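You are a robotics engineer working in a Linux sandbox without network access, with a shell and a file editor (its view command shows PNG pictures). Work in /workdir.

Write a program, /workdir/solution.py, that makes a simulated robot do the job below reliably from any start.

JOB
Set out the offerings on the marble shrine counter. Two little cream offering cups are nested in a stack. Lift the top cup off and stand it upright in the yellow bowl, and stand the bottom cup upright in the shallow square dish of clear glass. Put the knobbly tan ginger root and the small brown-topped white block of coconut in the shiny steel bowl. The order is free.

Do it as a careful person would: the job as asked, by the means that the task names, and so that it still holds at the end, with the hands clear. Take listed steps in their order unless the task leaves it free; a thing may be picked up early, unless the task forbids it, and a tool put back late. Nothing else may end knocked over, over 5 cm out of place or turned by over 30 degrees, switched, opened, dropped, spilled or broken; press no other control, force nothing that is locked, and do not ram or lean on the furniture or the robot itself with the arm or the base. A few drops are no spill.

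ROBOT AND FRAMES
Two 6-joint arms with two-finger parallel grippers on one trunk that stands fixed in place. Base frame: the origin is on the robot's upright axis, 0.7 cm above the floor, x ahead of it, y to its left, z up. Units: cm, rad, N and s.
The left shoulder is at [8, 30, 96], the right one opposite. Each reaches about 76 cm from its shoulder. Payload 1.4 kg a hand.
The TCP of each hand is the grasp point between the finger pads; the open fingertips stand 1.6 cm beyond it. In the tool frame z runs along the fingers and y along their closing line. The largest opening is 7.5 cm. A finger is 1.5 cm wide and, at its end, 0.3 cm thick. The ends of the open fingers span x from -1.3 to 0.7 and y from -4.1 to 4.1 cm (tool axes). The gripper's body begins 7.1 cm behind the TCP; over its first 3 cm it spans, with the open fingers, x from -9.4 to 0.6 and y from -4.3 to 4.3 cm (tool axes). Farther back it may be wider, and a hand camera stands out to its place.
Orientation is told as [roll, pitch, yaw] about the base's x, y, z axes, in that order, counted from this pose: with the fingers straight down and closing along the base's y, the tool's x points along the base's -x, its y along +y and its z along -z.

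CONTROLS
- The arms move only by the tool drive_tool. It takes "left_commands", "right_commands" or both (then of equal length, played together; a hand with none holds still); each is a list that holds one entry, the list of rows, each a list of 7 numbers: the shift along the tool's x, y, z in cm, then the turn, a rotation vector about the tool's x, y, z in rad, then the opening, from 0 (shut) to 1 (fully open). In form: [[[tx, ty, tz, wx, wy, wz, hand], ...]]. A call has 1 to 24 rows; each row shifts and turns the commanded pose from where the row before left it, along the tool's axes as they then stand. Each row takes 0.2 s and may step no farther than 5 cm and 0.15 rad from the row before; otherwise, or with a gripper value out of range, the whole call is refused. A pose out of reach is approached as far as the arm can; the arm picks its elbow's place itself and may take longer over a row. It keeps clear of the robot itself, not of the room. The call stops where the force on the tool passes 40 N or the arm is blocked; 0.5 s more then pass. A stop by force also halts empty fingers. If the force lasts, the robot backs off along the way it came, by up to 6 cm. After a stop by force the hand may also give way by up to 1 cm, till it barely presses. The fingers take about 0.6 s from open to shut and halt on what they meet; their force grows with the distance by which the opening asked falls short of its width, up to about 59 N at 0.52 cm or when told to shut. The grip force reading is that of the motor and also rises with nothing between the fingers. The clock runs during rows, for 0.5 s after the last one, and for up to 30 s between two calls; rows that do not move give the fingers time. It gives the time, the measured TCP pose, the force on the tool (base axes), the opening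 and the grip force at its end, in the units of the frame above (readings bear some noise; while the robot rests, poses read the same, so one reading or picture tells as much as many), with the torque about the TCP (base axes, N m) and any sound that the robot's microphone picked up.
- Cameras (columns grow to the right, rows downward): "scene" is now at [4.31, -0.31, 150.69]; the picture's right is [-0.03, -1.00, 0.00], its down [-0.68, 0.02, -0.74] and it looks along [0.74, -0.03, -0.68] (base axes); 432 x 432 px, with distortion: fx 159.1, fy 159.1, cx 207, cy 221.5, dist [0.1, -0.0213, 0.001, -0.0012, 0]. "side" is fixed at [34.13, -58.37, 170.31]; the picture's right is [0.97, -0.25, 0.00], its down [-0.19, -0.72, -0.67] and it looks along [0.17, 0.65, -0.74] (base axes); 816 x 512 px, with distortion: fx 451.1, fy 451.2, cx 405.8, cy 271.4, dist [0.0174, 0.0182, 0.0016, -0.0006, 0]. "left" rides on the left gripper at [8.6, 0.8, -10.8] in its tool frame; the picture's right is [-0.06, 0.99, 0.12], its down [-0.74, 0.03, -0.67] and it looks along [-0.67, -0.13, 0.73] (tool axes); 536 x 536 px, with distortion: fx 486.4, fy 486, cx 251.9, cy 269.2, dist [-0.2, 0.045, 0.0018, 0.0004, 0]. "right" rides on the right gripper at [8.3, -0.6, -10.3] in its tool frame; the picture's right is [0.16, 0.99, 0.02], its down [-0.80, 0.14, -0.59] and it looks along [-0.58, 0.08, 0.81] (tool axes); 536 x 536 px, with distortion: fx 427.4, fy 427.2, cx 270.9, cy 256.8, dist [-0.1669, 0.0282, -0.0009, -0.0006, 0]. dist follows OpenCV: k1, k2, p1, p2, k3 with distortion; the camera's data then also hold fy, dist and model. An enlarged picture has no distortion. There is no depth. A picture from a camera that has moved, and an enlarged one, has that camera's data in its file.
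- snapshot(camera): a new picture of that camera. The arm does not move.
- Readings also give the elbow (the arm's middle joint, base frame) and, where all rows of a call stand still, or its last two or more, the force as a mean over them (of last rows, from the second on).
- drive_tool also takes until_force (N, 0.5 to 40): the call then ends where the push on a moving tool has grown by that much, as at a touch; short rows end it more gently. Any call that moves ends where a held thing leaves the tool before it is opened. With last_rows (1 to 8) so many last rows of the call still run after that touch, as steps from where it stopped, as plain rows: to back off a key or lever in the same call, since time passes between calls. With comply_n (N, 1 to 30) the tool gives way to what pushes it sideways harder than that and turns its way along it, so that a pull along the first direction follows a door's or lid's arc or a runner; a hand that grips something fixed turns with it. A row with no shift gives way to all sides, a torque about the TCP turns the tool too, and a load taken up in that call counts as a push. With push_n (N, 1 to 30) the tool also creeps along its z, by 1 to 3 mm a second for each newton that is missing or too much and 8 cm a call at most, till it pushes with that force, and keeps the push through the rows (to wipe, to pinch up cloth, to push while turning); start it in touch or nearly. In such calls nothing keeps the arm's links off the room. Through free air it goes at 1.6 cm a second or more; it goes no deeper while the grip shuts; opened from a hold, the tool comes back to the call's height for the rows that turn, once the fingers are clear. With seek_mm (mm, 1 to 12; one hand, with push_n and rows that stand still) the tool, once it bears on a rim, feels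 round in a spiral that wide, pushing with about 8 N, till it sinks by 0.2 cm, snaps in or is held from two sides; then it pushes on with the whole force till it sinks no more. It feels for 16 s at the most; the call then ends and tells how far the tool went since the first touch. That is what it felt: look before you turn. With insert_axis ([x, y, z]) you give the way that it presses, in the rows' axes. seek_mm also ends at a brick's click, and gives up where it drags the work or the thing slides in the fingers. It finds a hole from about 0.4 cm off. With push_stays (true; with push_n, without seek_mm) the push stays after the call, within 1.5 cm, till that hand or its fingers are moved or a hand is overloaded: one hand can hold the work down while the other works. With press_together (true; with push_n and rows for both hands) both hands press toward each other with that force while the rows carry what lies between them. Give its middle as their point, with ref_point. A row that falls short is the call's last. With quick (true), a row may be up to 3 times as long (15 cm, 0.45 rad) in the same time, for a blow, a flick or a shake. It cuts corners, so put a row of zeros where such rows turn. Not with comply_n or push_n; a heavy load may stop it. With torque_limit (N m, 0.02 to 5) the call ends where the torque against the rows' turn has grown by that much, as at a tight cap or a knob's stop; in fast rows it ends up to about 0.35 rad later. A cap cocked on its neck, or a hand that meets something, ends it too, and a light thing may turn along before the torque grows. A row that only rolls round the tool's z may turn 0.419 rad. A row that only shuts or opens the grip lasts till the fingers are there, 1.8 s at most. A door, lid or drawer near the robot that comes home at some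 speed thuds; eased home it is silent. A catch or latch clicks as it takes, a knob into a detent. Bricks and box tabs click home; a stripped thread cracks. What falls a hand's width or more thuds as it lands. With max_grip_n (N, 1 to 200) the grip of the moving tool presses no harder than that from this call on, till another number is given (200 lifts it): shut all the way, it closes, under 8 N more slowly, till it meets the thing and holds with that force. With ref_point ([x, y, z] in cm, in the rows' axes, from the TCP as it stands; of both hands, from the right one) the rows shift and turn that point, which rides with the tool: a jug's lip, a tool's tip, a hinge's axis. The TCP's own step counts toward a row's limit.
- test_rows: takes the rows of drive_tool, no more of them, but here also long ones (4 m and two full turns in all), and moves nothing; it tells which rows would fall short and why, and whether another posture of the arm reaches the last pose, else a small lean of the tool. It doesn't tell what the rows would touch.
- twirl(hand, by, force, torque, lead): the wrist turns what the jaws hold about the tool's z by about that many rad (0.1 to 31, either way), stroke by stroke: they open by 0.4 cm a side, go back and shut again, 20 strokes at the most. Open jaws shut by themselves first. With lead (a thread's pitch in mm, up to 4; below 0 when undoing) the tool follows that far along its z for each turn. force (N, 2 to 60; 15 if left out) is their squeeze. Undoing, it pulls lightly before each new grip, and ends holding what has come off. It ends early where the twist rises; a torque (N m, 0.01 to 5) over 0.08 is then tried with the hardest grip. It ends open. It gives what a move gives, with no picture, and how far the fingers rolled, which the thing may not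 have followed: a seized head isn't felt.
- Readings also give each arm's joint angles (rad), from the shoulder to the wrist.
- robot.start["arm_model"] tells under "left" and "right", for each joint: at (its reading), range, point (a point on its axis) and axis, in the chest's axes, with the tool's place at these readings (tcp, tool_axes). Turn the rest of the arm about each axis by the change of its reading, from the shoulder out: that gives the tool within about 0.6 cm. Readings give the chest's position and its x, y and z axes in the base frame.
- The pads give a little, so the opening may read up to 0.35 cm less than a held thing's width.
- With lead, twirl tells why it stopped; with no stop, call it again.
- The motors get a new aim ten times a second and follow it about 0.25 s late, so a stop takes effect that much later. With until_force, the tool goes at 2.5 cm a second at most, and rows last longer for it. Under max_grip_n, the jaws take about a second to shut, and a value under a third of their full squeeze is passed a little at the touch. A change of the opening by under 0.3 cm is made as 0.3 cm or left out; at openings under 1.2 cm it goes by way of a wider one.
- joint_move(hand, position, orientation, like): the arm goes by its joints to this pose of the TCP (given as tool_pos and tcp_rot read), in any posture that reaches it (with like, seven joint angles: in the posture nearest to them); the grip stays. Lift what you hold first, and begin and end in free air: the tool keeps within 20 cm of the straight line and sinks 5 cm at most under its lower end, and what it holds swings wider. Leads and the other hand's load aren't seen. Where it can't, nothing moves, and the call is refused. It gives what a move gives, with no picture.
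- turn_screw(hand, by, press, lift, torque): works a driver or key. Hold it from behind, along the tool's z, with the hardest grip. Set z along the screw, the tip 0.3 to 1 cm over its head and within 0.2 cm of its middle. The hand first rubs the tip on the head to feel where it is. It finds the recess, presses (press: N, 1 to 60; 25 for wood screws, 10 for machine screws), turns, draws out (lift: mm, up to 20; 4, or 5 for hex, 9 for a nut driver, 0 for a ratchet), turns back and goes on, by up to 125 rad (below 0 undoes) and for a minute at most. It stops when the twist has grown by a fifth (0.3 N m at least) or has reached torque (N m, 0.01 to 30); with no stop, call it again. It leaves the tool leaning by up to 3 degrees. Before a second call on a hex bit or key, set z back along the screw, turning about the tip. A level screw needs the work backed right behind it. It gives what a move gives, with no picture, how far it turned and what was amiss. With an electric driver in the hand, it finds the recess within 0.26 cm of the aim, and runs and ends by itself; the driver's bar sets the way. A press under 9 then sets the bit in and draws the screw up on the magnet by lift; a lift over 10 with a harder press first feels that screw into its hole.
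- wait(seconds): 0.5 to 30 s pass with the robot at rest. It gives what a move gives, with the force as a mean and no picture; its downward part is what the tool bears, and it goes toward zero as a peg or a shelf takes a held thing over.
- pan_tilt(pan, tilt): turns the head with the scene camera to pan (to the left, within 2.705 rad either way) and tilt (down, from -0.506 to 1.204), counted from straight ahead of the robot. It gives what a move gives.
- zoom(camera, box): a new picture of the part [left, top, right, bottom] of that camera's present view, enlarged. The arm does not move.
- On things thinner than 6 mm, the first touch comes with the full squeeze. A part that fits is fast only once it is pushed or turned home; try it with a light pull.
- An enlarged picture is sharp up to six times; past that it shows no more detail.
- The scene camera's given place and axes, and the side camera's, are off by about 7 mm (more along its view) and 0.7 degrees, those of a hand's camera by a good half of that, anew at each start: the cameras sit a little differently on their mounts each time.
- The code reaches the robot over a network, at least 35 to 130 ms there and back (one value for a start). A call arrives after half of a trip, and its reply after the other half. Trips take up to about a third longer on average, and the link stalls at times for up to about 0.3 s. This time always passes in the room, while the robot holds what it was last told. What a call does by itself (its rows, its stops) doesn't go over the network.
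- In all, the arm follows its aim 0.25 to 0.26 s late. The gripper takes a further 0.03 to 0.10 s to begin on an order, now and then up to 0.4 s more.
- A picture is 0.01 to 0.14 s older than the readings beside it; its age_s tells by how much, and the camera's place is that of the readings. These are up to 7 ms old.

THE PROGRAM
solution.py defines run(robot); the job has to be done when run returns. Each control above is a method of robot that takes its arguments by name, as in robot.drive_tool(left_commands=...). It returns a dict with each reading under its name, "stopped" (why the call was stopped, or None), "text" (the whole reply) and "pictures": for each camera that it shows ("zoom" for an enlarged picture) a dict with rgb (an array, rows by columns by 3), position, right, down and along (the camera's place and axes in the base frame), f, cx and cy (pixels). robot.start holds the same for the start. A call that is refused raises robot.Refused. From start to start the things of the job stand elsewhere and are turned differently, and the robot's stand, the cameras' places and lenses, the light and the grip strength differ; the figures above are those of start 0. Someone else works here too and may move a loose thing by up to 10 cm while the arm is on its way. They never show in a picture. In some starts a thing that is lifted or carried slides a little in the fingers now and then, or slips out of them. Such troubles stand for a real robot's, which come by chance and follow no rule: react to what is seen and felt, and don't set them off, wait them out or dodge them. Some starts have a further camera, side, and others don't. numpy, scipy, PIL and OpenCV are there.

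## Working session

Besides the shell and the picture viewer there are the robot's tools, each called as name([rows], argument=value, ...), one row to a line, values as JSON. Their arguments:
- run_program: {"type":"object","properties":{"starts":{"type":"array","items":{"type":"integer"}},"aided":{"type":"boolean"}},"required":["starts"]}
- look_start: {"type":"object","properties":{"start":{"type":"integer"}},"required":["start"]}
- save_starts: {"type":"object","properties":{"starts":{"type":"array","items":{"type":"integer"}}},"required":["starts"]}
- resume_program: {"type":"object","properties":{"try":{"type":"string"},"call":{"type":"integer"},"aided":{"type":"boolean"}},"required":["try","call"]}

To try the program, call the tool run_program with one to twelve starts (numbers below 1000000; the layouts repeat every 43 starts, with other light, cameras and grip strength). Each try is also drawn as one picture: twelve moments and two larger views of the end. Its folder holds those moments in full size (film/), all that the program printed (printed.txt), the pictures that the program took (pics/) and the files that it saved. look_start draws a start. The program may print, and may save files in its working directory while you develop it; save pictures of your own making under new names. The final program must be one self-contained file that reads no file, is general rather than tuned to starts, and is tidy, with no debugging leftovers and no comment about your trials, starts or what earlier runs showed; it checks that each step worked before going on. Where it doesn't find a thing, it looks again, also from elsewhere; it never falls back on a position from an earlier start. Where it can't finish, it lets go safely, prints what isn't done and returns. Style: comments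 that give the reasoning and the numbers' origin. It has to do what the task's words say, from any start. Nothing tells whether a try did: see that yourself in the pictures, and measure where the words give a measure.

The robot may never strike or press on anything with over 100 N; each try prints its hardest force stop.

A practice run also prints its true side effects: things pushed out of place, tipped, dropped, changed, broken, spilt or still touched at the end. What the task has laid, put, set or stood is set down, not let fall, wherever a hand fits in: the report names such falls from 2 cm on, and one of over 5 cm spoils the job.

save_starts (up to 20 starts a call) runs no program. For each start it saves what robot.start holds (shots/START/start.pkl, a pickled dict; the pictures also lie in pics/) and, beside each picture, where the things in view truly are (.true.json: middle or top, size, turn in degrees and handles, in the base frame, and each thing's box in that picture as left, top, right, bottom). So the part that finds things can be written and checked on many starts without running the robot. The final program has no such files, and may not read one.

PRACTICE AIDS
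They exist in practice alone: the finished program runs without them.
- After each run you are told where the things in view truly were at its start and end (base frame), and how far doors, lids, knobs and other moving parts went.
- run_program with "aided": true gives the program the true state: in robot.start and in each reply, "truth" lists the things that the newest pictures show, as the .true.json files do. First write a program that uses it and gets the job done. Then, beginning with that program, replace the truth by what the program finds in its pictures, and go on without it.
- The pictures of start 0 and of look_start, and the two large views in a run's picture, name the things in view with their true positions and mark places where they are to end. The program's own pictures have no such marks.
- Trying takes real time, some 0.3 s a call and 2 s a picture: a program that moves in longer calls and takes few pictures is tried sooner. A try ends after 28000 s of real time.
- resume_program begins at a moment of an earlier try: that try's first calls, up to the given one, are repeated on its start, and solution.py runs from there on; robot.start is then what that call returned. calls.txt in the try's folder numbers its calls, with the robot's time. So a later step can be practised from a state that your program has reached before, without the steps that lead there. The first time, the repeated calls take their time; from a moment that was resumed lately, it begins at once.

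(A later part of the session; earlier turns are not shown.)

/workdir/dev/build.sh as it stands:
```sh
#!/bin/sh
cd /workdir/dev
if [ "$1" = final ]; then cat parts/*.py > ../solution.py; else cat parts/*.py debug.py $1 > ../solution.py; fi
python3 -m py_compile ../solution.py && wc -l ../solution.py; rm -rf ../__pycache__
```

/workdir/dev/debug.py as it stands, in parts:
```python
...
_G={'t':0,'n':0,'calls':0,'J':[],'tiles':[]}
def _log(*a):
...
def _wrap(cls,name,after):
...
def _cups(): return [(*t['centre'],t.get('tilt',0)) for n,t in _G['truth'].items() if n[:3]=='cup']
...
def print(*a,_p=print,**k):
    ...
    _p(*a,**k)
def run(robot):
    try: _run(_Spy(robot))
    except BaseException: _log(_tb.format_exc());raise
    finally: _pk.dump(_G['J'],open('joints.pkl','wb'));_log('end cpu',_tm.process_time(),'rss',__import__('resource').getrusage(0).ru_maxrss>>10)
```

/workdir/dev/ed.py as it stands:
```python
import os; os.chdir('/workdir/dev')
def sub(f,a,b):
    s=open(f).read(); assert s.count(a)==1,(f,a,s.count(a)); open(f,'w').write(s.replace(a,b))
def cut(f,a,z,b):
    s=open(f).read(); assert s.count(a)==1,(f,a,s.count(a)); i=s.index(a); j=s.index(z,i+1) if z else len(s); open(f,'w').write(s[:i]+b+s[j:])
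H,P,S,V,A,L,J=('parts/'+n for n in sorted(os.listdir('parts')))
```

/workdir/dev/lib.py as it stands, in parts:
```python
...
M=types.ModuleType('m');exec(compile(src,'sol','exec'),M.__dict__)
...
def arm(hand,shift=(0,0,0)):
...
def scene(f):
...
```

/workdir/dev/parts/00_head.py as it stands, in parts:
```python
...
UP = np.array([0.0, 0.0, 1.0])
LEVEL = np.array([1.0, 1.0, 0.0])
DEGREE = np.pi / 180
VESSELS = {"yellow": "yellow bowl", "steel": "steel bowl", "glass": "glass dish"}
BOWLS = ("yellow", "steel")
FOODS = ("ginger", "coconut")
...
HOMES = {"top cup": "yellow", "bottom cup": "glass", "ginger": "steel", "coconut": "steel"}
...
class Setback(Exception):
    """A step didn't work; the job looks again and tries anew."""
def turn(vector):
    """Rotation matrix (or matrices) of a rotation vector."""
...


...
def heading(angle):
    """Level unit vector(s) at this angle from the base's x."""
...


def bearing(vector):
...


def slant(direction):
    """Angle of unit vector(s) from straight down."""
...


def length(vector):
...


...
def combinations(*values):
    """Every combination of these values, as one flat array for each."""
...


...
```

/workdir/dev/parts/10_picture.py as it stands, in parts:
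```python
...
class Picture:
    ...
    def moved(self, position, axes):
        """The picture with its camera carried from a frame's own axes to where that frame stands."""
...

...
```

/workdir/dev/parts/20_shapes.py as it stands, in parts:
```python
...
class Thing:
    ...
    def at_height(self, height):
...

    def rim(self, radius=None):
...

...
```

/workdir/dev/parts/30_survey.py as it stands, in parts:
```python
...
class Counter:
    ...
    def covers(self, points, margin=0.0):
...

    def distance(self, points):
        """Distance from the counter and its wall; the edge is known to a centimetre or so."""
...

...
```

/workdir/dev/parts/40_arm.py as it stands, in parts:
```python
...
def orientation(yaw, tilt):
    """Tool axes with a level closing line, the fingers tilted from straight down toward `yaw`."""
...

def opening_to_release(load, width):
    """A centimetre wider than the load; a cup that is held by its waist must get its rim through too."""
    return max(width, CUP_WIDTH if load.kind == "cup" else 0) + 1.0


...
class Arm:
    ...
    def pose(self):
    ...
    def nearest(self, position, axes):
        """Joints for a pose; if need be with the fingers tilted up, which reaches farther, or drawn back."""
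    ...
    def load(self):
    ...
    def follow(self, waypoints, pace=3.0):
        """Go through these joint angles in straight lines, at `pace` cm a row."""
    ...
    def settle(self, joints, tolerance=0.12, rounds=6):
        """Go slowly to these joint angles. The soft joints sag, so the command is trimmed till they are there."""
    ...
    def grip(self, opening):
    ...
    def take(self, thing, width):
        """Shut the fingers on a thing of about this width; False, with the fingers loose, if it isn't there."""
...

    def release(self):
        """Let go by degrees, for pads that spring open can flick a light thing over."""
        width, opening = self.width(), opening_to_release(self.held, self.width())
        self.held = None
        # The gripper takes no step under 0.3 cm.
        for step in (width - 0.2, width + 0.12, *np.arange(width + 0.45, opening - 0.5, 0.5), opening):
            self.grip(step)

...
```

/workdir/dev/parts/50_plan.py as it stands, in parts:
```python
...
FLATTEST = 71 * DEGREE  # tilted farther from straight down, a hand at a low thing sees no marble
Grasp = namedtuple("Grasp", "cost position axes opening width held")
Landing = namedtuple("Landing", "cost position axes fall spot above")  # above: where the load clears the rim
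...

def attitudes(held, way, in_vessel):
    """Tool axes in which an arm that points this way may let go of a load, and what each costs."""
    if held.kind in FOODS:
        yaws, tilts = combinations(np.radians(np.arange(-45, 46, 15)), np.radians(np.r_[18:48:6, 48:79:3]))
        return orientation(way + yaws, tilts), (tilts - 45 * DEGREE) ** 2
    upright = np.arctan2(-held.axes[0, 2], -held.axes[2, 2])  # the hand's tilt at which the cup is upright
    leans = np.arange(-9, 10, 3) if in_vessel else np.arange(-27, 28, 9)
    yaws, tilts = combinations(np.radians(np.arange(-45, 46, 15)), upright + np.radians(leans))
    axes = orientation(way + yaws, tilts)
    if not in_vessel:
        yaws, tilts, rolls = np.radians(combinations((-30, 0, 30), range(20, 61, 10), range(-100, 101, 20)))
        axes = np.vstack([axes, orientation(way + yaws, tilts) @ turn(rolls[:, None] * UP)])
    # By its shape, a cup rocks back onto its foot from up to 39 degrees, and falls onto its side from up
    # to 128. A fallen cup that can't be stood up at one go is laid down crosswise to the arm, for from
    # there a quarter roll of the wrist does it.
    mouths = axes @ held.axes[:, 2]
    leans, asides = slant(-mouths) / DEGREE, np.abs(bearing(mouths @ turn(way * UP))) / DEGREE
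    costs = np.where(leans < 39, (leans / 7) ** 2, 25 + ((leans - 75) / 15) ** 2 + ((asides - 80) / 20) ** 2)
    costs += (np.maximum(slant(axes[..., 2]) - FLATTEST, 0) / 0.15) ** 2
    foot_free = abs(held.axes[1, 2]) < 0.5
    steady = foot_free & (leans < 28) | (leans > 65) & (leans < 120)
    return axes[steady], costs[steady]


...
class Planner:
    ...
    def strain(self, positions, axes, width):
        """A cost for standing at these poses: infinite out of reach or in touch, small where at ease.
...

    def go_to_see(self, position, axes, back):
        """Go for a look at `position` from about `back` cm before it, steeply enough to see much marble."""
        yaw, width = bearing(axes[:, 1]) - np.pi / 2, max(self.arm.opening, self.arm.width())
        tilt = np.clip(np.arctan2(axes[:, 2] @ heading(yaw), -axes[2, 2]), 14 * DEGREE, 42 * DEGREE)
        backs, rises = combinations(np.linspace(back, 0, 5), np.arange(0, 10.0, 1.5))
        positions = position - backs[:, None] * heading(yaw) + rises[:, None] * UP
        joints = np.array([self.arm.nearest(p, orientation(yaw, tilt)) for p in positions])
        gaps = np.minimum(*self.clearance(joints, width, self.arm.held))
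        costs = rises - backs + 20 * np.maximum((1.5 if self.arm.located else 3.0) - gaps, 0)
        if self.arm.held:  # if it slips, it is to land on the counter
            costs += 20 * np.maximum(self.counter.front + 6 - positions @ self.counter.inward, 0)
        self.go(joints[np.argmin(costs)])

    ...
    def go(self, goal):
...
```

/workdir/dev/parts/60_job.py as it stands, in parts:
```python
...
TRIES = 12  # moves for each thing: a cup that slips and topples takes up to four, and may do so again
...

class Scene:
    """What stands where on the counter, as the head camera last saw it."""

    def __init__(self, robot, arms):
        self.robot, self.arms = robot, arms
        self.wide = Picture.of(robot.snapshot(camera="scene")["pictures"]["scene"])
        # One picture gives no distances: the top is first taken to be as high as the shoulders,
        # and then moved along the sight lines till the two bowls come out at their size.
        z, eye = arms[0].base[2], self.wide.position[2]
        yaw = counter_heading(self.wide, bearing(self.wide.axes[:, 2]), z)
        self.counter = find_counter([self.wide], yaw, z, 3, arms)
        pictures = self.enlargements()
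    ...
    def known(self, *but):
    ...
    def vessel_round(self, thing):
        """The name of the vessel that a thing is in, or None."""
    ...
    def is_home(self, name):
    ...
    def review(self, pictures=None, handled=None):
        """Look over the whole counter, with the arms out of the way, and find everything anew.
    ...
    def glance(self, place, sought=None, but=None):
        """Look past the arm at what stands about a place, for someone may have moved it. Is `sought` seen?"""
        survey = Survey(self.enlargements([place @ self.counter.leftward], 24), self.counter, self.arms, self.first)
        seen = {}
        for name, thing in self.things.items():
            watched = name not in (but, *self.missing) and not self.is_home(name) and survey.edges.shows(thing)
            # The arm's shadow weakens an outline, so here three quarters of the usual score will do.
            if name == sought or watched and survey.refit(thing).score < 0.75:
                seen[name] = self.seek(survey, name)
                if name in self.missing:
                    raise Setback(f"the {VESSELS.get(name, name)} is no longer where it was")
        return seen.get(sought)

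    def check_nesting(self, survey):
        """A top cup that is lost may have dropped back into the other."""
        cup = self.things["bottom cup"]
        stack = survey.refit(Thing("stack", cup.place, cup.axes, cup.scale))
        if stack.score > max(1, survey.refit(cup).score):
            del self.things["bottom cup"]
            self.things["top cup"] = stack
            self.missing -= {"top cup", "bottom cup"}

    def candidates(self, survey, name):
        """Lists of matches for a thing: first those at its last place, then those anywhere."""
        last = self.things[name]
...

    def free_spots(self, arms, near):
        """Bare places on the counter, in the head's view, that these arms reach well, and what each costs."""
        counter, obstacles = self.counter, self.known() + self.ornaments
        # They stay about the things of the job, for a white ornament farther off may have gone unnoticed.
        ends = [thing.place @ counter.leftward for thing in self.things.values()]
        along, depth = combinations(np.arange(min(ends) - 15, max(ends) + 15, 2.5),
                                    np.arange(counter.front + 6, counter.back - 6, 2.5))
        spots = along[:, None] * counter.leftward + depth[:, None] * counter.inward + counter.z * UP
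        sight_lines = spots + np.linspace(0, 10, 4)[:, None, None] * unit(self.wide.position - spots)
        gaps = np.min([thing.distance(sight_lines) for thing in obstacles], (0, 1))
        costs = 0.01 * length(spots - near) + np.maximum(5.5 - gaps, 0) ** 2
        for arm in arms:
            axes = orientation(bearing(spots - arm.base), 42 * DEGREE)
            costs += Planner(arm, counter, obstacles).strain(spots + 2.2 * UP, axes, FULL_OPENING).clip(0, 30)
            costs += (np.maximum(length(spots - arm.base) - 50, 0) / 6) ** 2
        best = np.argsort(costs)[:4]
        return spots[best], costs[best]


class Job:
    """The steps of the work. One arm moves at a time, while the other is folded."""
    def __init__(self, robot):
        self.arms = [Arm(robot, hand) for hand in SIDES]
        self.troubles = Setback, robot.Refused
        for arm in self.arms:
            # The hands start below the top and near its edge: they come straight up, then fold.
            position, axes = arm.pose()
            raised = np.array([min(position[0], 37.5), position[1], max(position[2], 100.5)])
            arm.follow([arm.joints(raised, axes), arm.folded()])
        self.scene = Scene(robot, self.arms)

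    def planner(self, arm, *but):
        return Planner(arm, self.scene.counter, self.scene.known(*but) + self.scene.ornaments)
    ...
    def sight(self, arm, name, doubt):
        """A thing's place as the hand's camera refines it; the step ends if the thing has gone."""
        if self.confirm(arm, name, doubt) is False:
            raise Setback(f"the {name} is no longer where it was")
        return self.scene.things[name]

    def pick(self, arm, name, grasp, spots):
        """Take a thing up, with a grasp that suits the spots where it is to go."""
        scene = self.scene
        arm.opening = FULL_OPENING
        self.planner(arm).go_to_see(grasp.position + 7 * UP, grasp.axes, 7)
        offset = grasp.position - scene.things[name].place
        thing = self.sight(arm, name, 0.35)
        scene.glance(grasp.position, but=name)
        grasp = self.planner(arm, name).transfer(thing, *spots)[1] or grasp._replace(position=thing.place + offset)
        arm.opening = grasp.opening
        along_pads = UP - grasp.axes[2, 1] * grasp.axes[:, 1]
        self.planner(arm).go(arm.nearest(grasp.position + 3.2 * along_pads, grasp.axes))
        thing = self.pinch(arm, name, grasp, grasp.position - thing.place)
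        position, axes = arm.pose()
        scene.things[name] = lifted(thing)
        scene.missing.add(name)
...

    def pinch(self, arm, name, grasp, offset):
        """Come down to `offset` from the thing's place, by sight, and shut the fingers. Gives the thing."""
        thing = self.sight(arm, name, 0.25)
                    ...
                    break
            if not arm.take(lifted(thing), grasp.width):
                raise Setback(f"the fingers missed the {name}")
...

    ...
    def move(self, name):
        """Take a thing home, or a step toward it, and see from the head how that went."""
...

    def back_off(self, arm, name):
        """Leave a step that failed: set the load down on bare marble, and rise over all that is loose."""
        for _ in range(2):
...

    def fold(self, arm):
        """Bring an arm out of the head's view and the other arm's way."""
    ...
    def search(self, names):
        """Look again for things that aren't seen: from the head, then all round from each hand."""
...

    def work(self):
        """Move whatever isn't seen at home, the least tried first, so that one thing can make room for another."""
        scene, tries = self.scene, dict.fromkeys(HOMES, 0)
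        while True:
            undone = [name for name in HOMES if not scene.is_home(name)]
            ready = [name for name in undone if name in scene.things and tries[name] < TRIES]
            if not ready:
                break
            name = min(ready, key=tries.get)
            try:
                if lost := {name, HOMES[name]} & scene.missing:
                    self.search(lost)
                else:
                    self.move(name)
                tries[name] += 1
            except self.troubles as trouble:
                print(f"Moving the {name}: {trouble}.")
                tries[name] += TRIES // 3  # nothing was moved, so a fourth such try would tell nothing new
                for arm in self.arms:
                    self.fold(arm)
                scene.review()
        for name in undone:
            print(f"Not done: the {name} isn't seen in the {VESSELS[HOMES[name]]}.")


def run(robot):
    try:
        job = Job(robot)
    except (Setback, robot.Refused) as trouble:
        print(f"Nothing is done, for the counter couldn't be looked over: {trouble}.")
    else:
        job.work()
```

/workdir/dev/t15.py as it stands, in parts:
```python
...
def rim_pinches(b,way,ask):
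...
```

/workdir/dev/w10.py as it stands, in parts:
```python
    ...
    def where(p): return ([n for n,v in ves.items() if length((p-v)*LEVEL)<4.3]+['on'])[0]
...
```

```bash
cd /workdir/dev && cp old/parts_run072/60_job.py parts/60_job.py && cat > /tmp/e.py <<'EOF'
from ed import *
sub(A,'''def opening_to_release(load, width):
''','''def up_the_pads(axes):
    """The steepest way up that keeps a thing between the open fingers off both."""
    return UP - axes[2, 1] * axes[:, 1]


def opening_to_release(load, width):
''')
sub(A,'''    def release(self):
        """Let go by degrees, for pads that spring open can flick a light thing over."""
        width, opening = self.width(), opening_to_release(self.held, self.width())
''','''    def release(self, opening=None):
        """Let go by degrees, for pads that spring open can flick a light thing over."""
        width, opening = self.width(), opening or opening_to_release(self.held, self.width())
''')
sub(L,'''Grasp = namedtuple(''','''RIM_OPENING = 4.5  # round a bowl's wall: room for its curve, and for a good centimetre of error either way
Grasp = namedtuple(''')
sub(L,'''def attitudes(held, way, in_vessel):
''','''def rim_pinches(bowl, way, lean):
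    """Tool poses that pinch a bowl's rim at either side, with the pads leaning out by `lean` more than its wall."""
    (lower_radius, lower), (radius, height) = bowl.shape.wall[-2:]
    sides, tilts = np.radians(combinations(np.r_[-96:-39:8, 40:97:8], np.r_[40:60:5, 60:73:3]))
    outward = way + np.pi + sides
    flare = np.arctan2(radius - lower_radius, height - lower)
    axes = turn((flare + lean) * heading(outward + np.pi / 2)) @ orientation(outward + np.sign(sides) * np.pi / 2, tilts)
    points = bowl.at_height(height) + bowl.scale * (radius + bowl.shape.top[-2, 0]) / 2 * heading(outward)
    return points + 0.4 * axes[..., 0], axes  # the fingertips are then 1.5 cm or more below the rim


def attitudes(held, way, in_vessel):
''')
sub(L,'''    def go_to_see(self, position, axes, back):
''','''    def rim_holds(self, bowl, way):
        """Costs, positions and axes of the pinches of a bowl's rim, each with the least lean that serves.

        Leaning pads tip the bowl up by as much, but swing the camera off the counter, so the arm stretches farther.
        """
        leans = np.radians(np.arange(0, 37, 6))
        positions, axes = map(np.array, zip(*(rim_pinches(bowl, way, lean) for lean in leans)))
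        costs = np.array([self.strain(*poses, RIM_OPENING) for poses in zip(positions, axes)])
        costs += (leans[:, None] / (20 * DEGREE)) ** 2
        best = costs.argmin(0), np.arange(costs.shape[1])
        return costs[best], positions[best], axes[best]

    def haul(self, bowl, spots, spot_costs):
        """The best way to move a bowl to one of these spots: (cost, tool poses at its start, middle and end)."""
        way, best = bearing(bowl.place - self.arm.base), (np.inf, None)
        start = self.rim_holds(bowl, way)
        for spot, spot_cost in zip(spots, spot_costs):
            holds = [start] + [self.rim_holds(bowl.moved(share * (spot - bowl.place)), way) for share in (0.5, 1)]
            totals = spot_cost + sum(costs for costs, _, _ in holds)
            i = np.argmin(totals)
            if totals[i] < best[0]:
                best = totals[i], [(positions[i], axes[i]) for _, positions, axes in holds]
        return best

    def go_to_see(self, position, axes, back):
''')
sub(J,'''

class Scene:
''','''# Distances of a bowl from the nearer arm's swivel: up to the first a hand reaches its floor; beyond the
# second it would stop 2 cm short, so the bowl is drawn nearer for the while.
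HANDY, FAR = 62.0, 71.0
ASTRAY = 4.3  # a bowl has to end within 5 cm of its place; this allows for the error of sight


class Scene:
''')
sub(J,'''    def free_spots(self, arms, near):
''','''    def reach_to(self, places):
        return np.min([length((places - arm.base - arm.shift) * LEVEL) for arm in self.arms], 0)

    def spots_for_bowl(self, name, origin=None):
        """Places to which a bowl has a free way, and what each costs: handy ones, or those near its `origin`."""
        bowl = self.things[name]
        steps, turns = combinations(np.arange(4, 13, 2) if origin is None else np.arange(1.5, 4, 0.75),
                                    np.radians(np.arange(-60, 61, 15)))
        spots = (bowl.place if origin is None else origin) - steps[:, None] * heading(self.counter.yaw + turns)
        costs = (np.maximum(self.reach_to(spots) - HANDY, 0) / 3) ** 2 if origin is None else (steps / 3) ** 2
        rims = bowl.rim()[:, None] + np.array([0.5, 1])[:, None, None, None] * (spots - bowl.place)
        others = [other for other in self.known(name) + self.ornaments if self.vessel_round(other) != name]
        gaps = np.min([other.distance(rims * LEVEL + (other.place[2] + 1) * UP) for other in others], (0, 1, 2))
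        costs += np.maximum(4 - gaps, 0) ** 2 + np.where((gaps > 1) & self.counter.covers(spots, 5), 0, np.inf)
        best = np.argsort(costs)[:14]
        return spots[best], costs[best]

    def free_spots(self, arms, near):
''')
sub(J,'''        self.scene = Scene(robot, self.arms)
''','''        self.scene = Scene(robot, self.arms)
        self.origins = {}  # where the bowls stood that were drawn nearer
''')
sub(J,'''            raise Setback(f"the {name} is no longer where it was")
        return self.scene.things[name]
''','''            raise Setback(f"the {VESSELS.get(name, name)} is no longer where it was")
        return self.scene.things[name]

    def descend(self, arm, name, offset, axes):
        """Come down to `offset` from a thing's place, by sight. Gives the thing."""
        thing = self.scene.things[name]
        for _ in range(4):
            arm.settle(arm.nearest(thing.place + offset, axes))
            # From down here the camera sees the flat foods edge-on, which tells little but their height.
            thing = self.sight(arm, name, 0.05 if name in FOODS else 0.15)
            if length(thing.place + offset - arm.pose()[0]) < (0.25 if thing.kind == "stack" else 0.35):
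                break
        return thing
''')
sub(J,'''        along_pads = UP - grasp.axes[2, 1] * grasp.axes[:, 1]
        self.planner(arm).go(arm.nearest(grasp.position + 3.2 * along_pads, grasp.axes))
''','''        self.planner(arm).go(arm.nearest(grasp.position + 3.2 * up_the_pads(grasp.axes), grasp.axes))
''')
cut(J,'''        """Come down to `offset` from the thing's place, by sight, and shut''','''            if not arm.take(''','''        """Shut the fingers on a thing at `offset` from its place; on the stack, till they sit right. Gives the thing."""
        self.sight(arm, name, 0.25)
        for _ in range(5):
            if arm.held:
                arm.release()
            thing = self.descend(arm, name, offset, grasp.axes)
''')
sub(J,'''    def back_off(self, arm, name):
''','''    def haul_plan(self, arm, name, origin):
        contents = [other for other, thing in self.scene.things.items() if self.scene.vessel_round(thing) == name]
        return self.planner(arm, name, *contents).haul(self.scene.things[name], *self.scene.spots_for_bowl(name, origin))

    def move_bowl(self, name, origin=None):
        """Draw a bowl nearer, or put it back by its `origin`, and see from the head how that went."""
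        (_, poses), arm = min(((self.haul_plan(arm, name, origin), arm) for arm in self.arms), key=lambda p: p[0][0])
        if not poses:
            raise Setback(f"there is no way to move the {VESSELS[name]}")
        try:
            arm.opening = RIM_OPENING
            self.planner(arm).go_to_see(poses[0][0] + 7 * UP, poses[0][1], 7)
            bowl = self.sight(arm, name, 0.35)
            self.scene.glance(bowl.place, but=name)
            if not (poses := self.haul_plan(arm, name, origin)[1]):  # only now is the hand's error known
                raise Setback(f"the {arm.hand} hand doesn't reach it")
            self.origins.setdefault(name, bowl.place)
            self.haul(arm, name, [(position - bowl.place, axes) for position, axes in poses])
        except self.troubles as trouble:
            print(f"Moving the {VESSELS[name]}: {trouble}.")
            self.back_off(arm, name)
        self.fold(arm)
        self.scene.review()

    def haul(self, arm, name, poses):
        """Pinch a bowl's rim and take it, a centimetre up, through these poses, which count from its place."""
        (offset, axes), (last_offset, last_axes) = poses[0], poses[-1]
        self.planner(arm).go(arm.nearest(self.scene.things[name].place + offset + 4 * up_the_pads(axes), axes))
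        self.sight(arm, name, 0.25)
        bowl = self.descend(arm, name, offset, axes)
        try:
            arm.grip(0)
            if not 0.2 < arm.width() < 2:  # the wall and its curve keep the pads about 1 cm apart
                raise Setback("the fingers missed its rim")
            arm.follow([arm.nearest(bowl.place + offset + UP, axes) for offset, axes in poses], pace=0.7)
            arm.settle(arm.nearest(bowl.place + last_offset, last_axes), 0.2, 3)
            self.scene.things[name] = bowl.moved((last_offset - offset) * LEVEL)
        finally:
            arm.release(RIM_OPENING)
            position, axes = arm.pose()
            arm.follow([arm.nearest(position + rise * up_the_pads(axes), axes) for rise in (2, 4)], pace=1.2)

    def back_off(self, arm, name):
''')
EOF
PYTHONPATH=. python3 /tmp/e.py; cat > t16.py <<'EOF'
from lib import *
import glob,time
D=M.DEGREE
last={}
for d in sorted(glob.glob('/workdir/runs/*_start*')):
    fs=sorted(glob.glob(d+'/tiles*.pkl'))
    if len(fs)>2 and 'coconut' in pickle.load(open(fs[1],'rb'))['things']: last[int(d.split('start')[1].split('_')[0])%43]=fs[1]
def desc(c,poses,b):
    if not poses: return 'none'
    fl=23 if b.kind=='yellow' else 9
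    return f"{c:.1f} step {(poses[-1][0]-poses[0][0])[:2]} slant {M.slant(poses[-1][1][:,2])/D:.0f} leans {[round(abs(np.arcsin(R[2,1]))/D-fl) for p,R in poses]}"
for k in sorted(last):
  for n in M.BOWLS:
    s=scene(last[k]);j=M.Job.__new__(M.Job);j.scene=s;j.arms=s.arms
    if k==42: s.arms[0].shift=np.array([-2.,0,0])
    b=s.things[n];r=s.reach_to(b.place)
    if r<70: continue
    t=time.time();pl=[j.haul_plan(a,n,None) for a in s.arms];t=time.time()-t
    i=int(np.argmin([p[0] for p in pl]));c,poses=pl[i];txt='lr'[i]+' '+desc(c,poses,b)
    if poses:
        s.things[n]=b.moved((poses[-1][0]-poses[0][0])*M.LEVEL);txt+=f' -> {s.reach_to(s.things[n].place):.0f}'
        s.missing={'top cup','ginger','coconut'}
        pl=[j.haul_plan(a,n,b.place) for a in s.arms];i=int(np.argmin([p[0] for p in pl]));txt+=' | back '+'lr'[i]+' '+desc(*pl[i],b)
    print(k,n,f'{r:.1f}',txt,f'{t:.0f}s',flush=True)
EOF
python3 t16.py
```

```text
3 steel 70.7 l 0.6 step [-11.99   1.24] slant 63 leans [12, 0, 0] -> 59 | back l 0.4 step [10.61 -0.68] slant 64 leans [0, 0, 6] 1s
8 steel 72.0 r 1.3 step [-11.31   3.99] slant 63 leans [12, 0, 0] -> 63 | back r 0.8 step [ 9.98 -4.66] slant 64 leans [0, 0, 6] 1s
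11 yellow 71.9 r 0.6 step [-7.21 -3.47] slant 68 leans [0, 0, 0] -> 64 | back r 0.3 step [5.73 3.2 ] slant 65 leans [0, 0, 0] 1s
14 yellow 71.6 r 0.5 step [-5.62 -8.27] slant 68 leans [0, 0, 0] -> 64 | back r 0.3 step [4.49 7.29] slant 65 leans [0, 0, 0] 1s
16 steel 72.2 l 1.3 step [-6.66  7.46] slant 63 leans [12, 0, 0] -> 64 | back l 0.5 step [ 5.24 -7.02] slant 64 leans [0, 0, 6] 1s
20 yellow 72.3 r 0.2 step [-9.7 -7.1] slant 68 leans [6, 0, 0] -> 61 | back r 0.3 step [8.3  6.56] slant 68 leans [0, 0, 0] 1s
22 steel 71.3 l 1.9 step [-11.54  -3.28] slant 63 leans [12, 0, 0] -> 61 | back l 0.5 step [10.1   3.67] slant 64 leans [0, 0, 6] 1s
23 yellow 72.5 r 1.6 step [-5.27 -6.06] slant 68 leans [6, 0, 0] -> 65 | back r 0.3 step [3.85 5.57] slant 68 leans [0, 0, 0] 1s
42 yellow 76.1 r 2.3 step [-11.35  -4.09] slant 68 leans [18, 0, 0] -> 64 | back r 1.1 step [9.94 3.65] slant 70 leans [0, 0, 12] 1s
```

```bash
cd /workdir/dev && cat > /tmp/e.py <<'EOF'
from ed import *
cut(J,'''    def work(self):
''','''def run(robot):''','''    def work(self):
        """Move whatever isn't seen at home, the least tried first, so that one thing can make room for another.

        Bowls that were drawn nearer are put back last.
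        """
        scene, tries = self.scene, dict.fromkeys([*HOMES, *BOWLS], 0)
        while True:
            undone = [name for name in HOMES if not scene.is_home(name)]
            astray = [name for name, place in self.origins.items() if length(scene.things[name].place - place) > ASTRAY]
            ready = [name for name in undone + astray if name in scene.things and tries[name] < TRIES]
            if not ready:
                break
            name = min(ready, key=lambda name: (name in BOWLS, tries[name]))
            home = HOMES.get(name, name)
            try:
                if lost := {name, home} & scene.missing:
                    self.search(lost)
                elif name in BOWLS:
                    self.move_bowl(name, self.origins[name])
                elif home in BOWLS and scene.reach_to(scene.things[home].place) > FAR and tries[home] < TRIES // 3:
                    self.move_bowl(name := home)
                else:
                    self.move(name)
                tries[name] += 1
            except self.troubles as trouble:
                print(f"Moving the {VESSELS.get(name, name)}: {trouble}.")
                tries[name] += TRIES // 3  # nothing was moved, so a fourth such try would tell nothing new
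                for arm in self.arms:
                    self.fold(arm)
                scene.review()
        for name in undone:
            print(f"Not done: the {name} isn't seen in the {VESSELS[HOMES[name]]}.")
        for name in astray:
            print(f"Not done: the {VESSELS[name]} isn't back in its place.")


''')
EOF
PYTHONPATH=. python3 /tmp/e.py; cat >> debug.py <<'EOF'
def _bowl(n): t=_G['truth'].get(n);return t and (t['centre'],round(t['yaw']),t.get('tilt',0))
_hl=Job.haul
def _haul(s,arm,name,poses):
    _log('HAUL',arm.hand,name,'step',poses[-1][0]-poses[0][0],'offset',poses[0][0],'rolls',[round(np.arcsin(R[2,1])/DEGREE) for p,R in poses],_bowl(name))
    _G['haul']=name
    try: _hl(s,arm,name,poses)
    finally: _G['haul']=None
Job.haul=_haul
def _hd(s,r,*a):
    if _G.get('haul') and _G['truth'] and s.opening<4.4:
        s.robot.snapshot(camera=s.hand);s.robot.snapshot(camera='scene');_log('   haul',s.opening,s.width(),s.pose()[0],_bowl(_G['haul']),_cups()[:1])
_wrap(Arm,'drive',_hd)
EOF
cat > x15.py <<'EOF'
def _run(robot):
    job=Job(robot);r=[job.scene.reach_to(job.scene.things[n].place) for n in BOWLS];n=BOWLS[int(np.argmax(r))]
    job.move_bowl(n)
    job.move('top cup' if n=='yellow' else 'ginger')
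    if n in job.origins: job.move_bowl(n,job.origins[n])
EOF
sh build.sh x15.py
```

```text
1996 ../solution.py
```

run_program(starts=[42,85,128,194,188], aided=true)

```text
start 42: the program ran to its end; ended at 117 s after 79 calls; force stops 0; side effects: none; picture: runs/075_start42/film.png
truly, at the start (base frame, cm): offering cup middle [57.0, 7.0, 98.0], turned -176.0 degrees; yellow dish middle [75.4, 1.0, 98.1], turned -87.0 degrees; offering cup middle [57.0, 7.0, 96.9], turned -176.0 degrees; glass ashtray middle [58.1, -22.0, 96.3], turned -134.0 degrees; fresh ginger root middle [61.1, 41.8, 96.2], turned 95.0 degrees; weighing bowl middle [59.7, 25.9, 97.8], turned 121.0 degrees; dried coconut piece middle [52.3, 40.4, 95.9], turned -170.0 degrees; pagoda ornament middle [72.9, -14.8, 110.1], turned -129.0 degrees; pagoda ornament middle [78.0, -45.3, 113.9], turned 174.0 degrees; pagoda ornament middle [71.5, 41.9, 107.2], turned 173.0 degrees; incense bowl middle [57.2, 64.6, 99.6], turned -178.0 degrees
truly, at the end (base frame, cm): offering cup middle [54.2, 15.5, 96.9], turned -158.0 degrees; yellow dish middle [75.4, 1.0, 98.1], turned -87.0 degrees; offering cup middle [56.7, 7.1, 96.9], turned -176.0 degrees; glass ashtray middle [58.1, -22.0, 96.3], turned -134.0 degrees; fresh ginger root middle [61.1, 41.8, 96.2], turned 95.0 degrees; weighing bowl middle [59.7, 25.9, 97.8], turned 121.0 degrees; dried coconut piece middle [52.3, 40.4, 95.9], turned -170.0 degrees
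Moving the yellow bowl: the yellow bowl is no longer where it was.
Moving the top cup: the left hand can't set its load down there.

start 85: the program ran to its end; ended at 156 s after 100 calls; force stops 0; side effects: none; picture: runs/075_start85/film.png
truly, at the start (base frame, cm): offering cup middle [57.0, 7.0, 98.0], turned -176.0 degrees; yellow dish middle [75.4, 1.0, 98.1], turned -87.0 degrees; offering cup middle [57.0, 7.0, 96.9], turned -176.0 degrees; glass ashtray middle [58.1, -22.0, 96.3], turned -134.0 degrees; fresh ginger root middle [61.1, 41.8, 96.2], turned 95.0 degrees; weighing bowl middle [59.7, 25.9, 97.8], turned 121.0 degrees; dried coconut piece middle [52.3, 40.4, 95.9], turned -170.0 degrees; pagoda ornament middle [72.9, -14.8, 110.1], turned -129.0 degrees; pagoda ornament middle [78.0, -45.3, 113.9], turned 174.0 degrees; pagoda ornament middle [71.5, 41.9, 107.2], turned 173.0 degrees
truly, at the end (base frame, cm): offering cup middle [54.3, 15.2, 96.9], turned -162.0 degrees; yellow dish middle [75.4, 1.0, 98.1], turned -87.0 degrees; offering cup middle [56.7, 7.2, 96.9], turned -174.0 degrees; glass ashtray middle [58.1, -22.0, 96.3], turned -134.0 degrees; fresh ginger root middle [61.1, 41.8, 96.2], turned 95.0 degrees; weighing bowl middle [59.7, 25.9, 97.8], turned 121.0 degrees; dried coconut piece middle [52.3, 40.4, 95.9], turned -170.0 degrees
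Moving the yellow bowl: the yellow bowl is no longer where it was.
Moving the yellow bowl: the yellow bowl is no longer where it was.

start 128: the program ran to its end; ended at 137 s after 86 calls; force stops 0; side effects: none; picture: runs/075_start128/film.png
truly, at the start (base frame, cm): offering cup middle [57.0, 7.0, 98.0], turned -176.0 degrees; yellow dish middle [75.4, 1.0, 98.1], turned -87.0 degrees; offering cup middle [57.0, 7.0, 96.9], turned -176.0 degrees; glass ashtray middle [58.1, -22.0, 96.3], turned -134.0 degrees; fresh ginger root middle [61.1, 41.8, 96.2], turned 95.0 degrees; weighing bowl middle [59.7, 25.9, 97.8], turned 121.0 degrees; dried coconut piece middle [52.3, 40.4, 95.9], turned -170.0 degrees; pagoda ornament middle [72.9, -14.8, 110.1], turned -129.0 degrees; pagoda ornament middle [78.0, -45.3, 113.9], turned 174.0 degrees; pagoda ornament middle [71.5, 41.9, 107.2], turned 173.0 degrees; incense bowl middle [57.2, 64.6, 99.6], turned -178.0 degrees
truly, at the end (base frame, cm): offering cup middle [52.3, 50.8, 96.9], turned -132.0 degrees; yellow dish middle [75.4, 1.0, 98.1], turned -87.0 degrees; offering cup middle [56.9, 7.2, 96.9], turned -175.0 degrees; glass ashtray middle [58.1, -22.0, 96.3], turned -134.0 degrees; fresh ginger root middle [61.1, 41.8, 96.2], turned 95.0 degrees; weighing bowl middle [59.7, 25.9, 97.8], turned 121.0 degrees; dried coconut piece middle [52.3, 40.4, 95.9], turned -170.0 degrees
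Moving the yellow bowl: the yellow bowl is no longer where it was.
Moving the top cup: the left hand can't set its load down there.

start 194: the program ran to its end; ended at 105 s after 51 calls; force stops 0; side effects: fresh ginger root was let fall 3 cm into its place; picture: runs/075_start194/film.png
truly, at the start (base frame, cm): offering cup middle [63.8, -3.9, 98.0], turned -179.0 degrees; yellow dish middle [69.3, -14.7, 98.1], turned 91.0 degrees; offering cup middle [63.8, -3.9, 96.9], turned -179.0 degrees; glass ashtray middle [64.4, -32.4, 96.4], turned -95.0 degrees; fresh ginger root middle [61.5, 19.3, 96.2], turned -170.0 degrees; weighing bowl middle [76.3, 12.2, 97.9], turned -111.0 degrees; dried coconut piece middle [63.5, 27.2, 95.9], turned 131.0 degrees; incense bowl middle [66.9, 52.0, 99.6], turned 171.0 degrees; pagoda ornament middle [77.7, 38.7, 108.1], turned -171.0 degrees; pagoda ornament middle [80.7, -28.7, 109.7], turned -175.0 degrees
truly, at the end (base frame, cm): offering cup middle [63.8, -3.9, 98.0], turned -179.0 degrees; yellow dish middle [69.3, -14.7, 98.1], turned 91.0 degrees; offering cup middle [63.8, -3.9, 96.9], turned -179.0 degrees; glass ashtray middle [64.4, -32.4, 96.4], turned -95.0 degrees; fresh ginger root middle [74.5, 12.0, 96.6], turned 148.0 degrees; weighing bowl middle [75.6, 12.1, 97.9], turned -115.0 degrees; dried coconut piece middle [63.5, 27.2, 95.9], turned 131.0 degrees
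Moving the steel bowl: the steel bowl is no longer where it was.

start 188: the program ran to its end; ended at 220 s after 166 calls; force stops 0; side effects: none; picture: runs/075_start188/film.png
truly, at the start (base frame, cm): offering cup middle [59.3, -8.9, 97.0], turned 177.0 degrees; yellow dish middle [59.3, -21.7, 97.1], turned -94.0 degrees; offering cup middle [59.3, -8.9, 95.8], turned 177.0 degrees; glass ashtray middle [55.6, -41.8, 95.3], turned 64.0 degrees; fresh ginger root middle [56.6, 16.1, 95.1], turned 82.0 degrees; weighing bowl middle [75.8, 10.7, 96.8], turned -40.0 degrees; dried coconut piece middle [63.5, 36.1, 94.8], turned 144.0 degrees; incense bowl middle [68.0, 48.5, 98.5], turned 170.0 degrees; pagoda ornament middle [72.9, -32.2, 109.4], turned 179.0 degrees; pagoda ornament middle [78.5, 32.3, 106.4], turned 131.0 degrees
truly, at the end (base frame, cm): offering cup middle [59.3, -8.9, 97.0], turned 177.0 degrees; yellow dish middle [59.3, -21.7, 97.1], turned -94.0 degrees; offering cup middle [59.3, -8.9, 95.8], turned 177.0 degrees; glass ashtray middle [55.6, -41.8, 95.3], turned 64.0 degrees; fresh ginger root middle [74.9, 11.6, 95.5], turned 148.0 degrees; weighing bowl middle [74.4, 10.8, 96.8], turned -43.0 degrees; dried coconut piece middle [63.5, 36.1, 94.8], turned 144.0 degrees
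```

```bash
cd /workdir/runs && for s in 42 194; do echo == $s; awk '/HAUL/{p=1} /survey/{p=0} p' 075_start$s/log.txt | cut -c1-150 | sed 's/trim.*//'; done
```

```text
== 42
== 194
```

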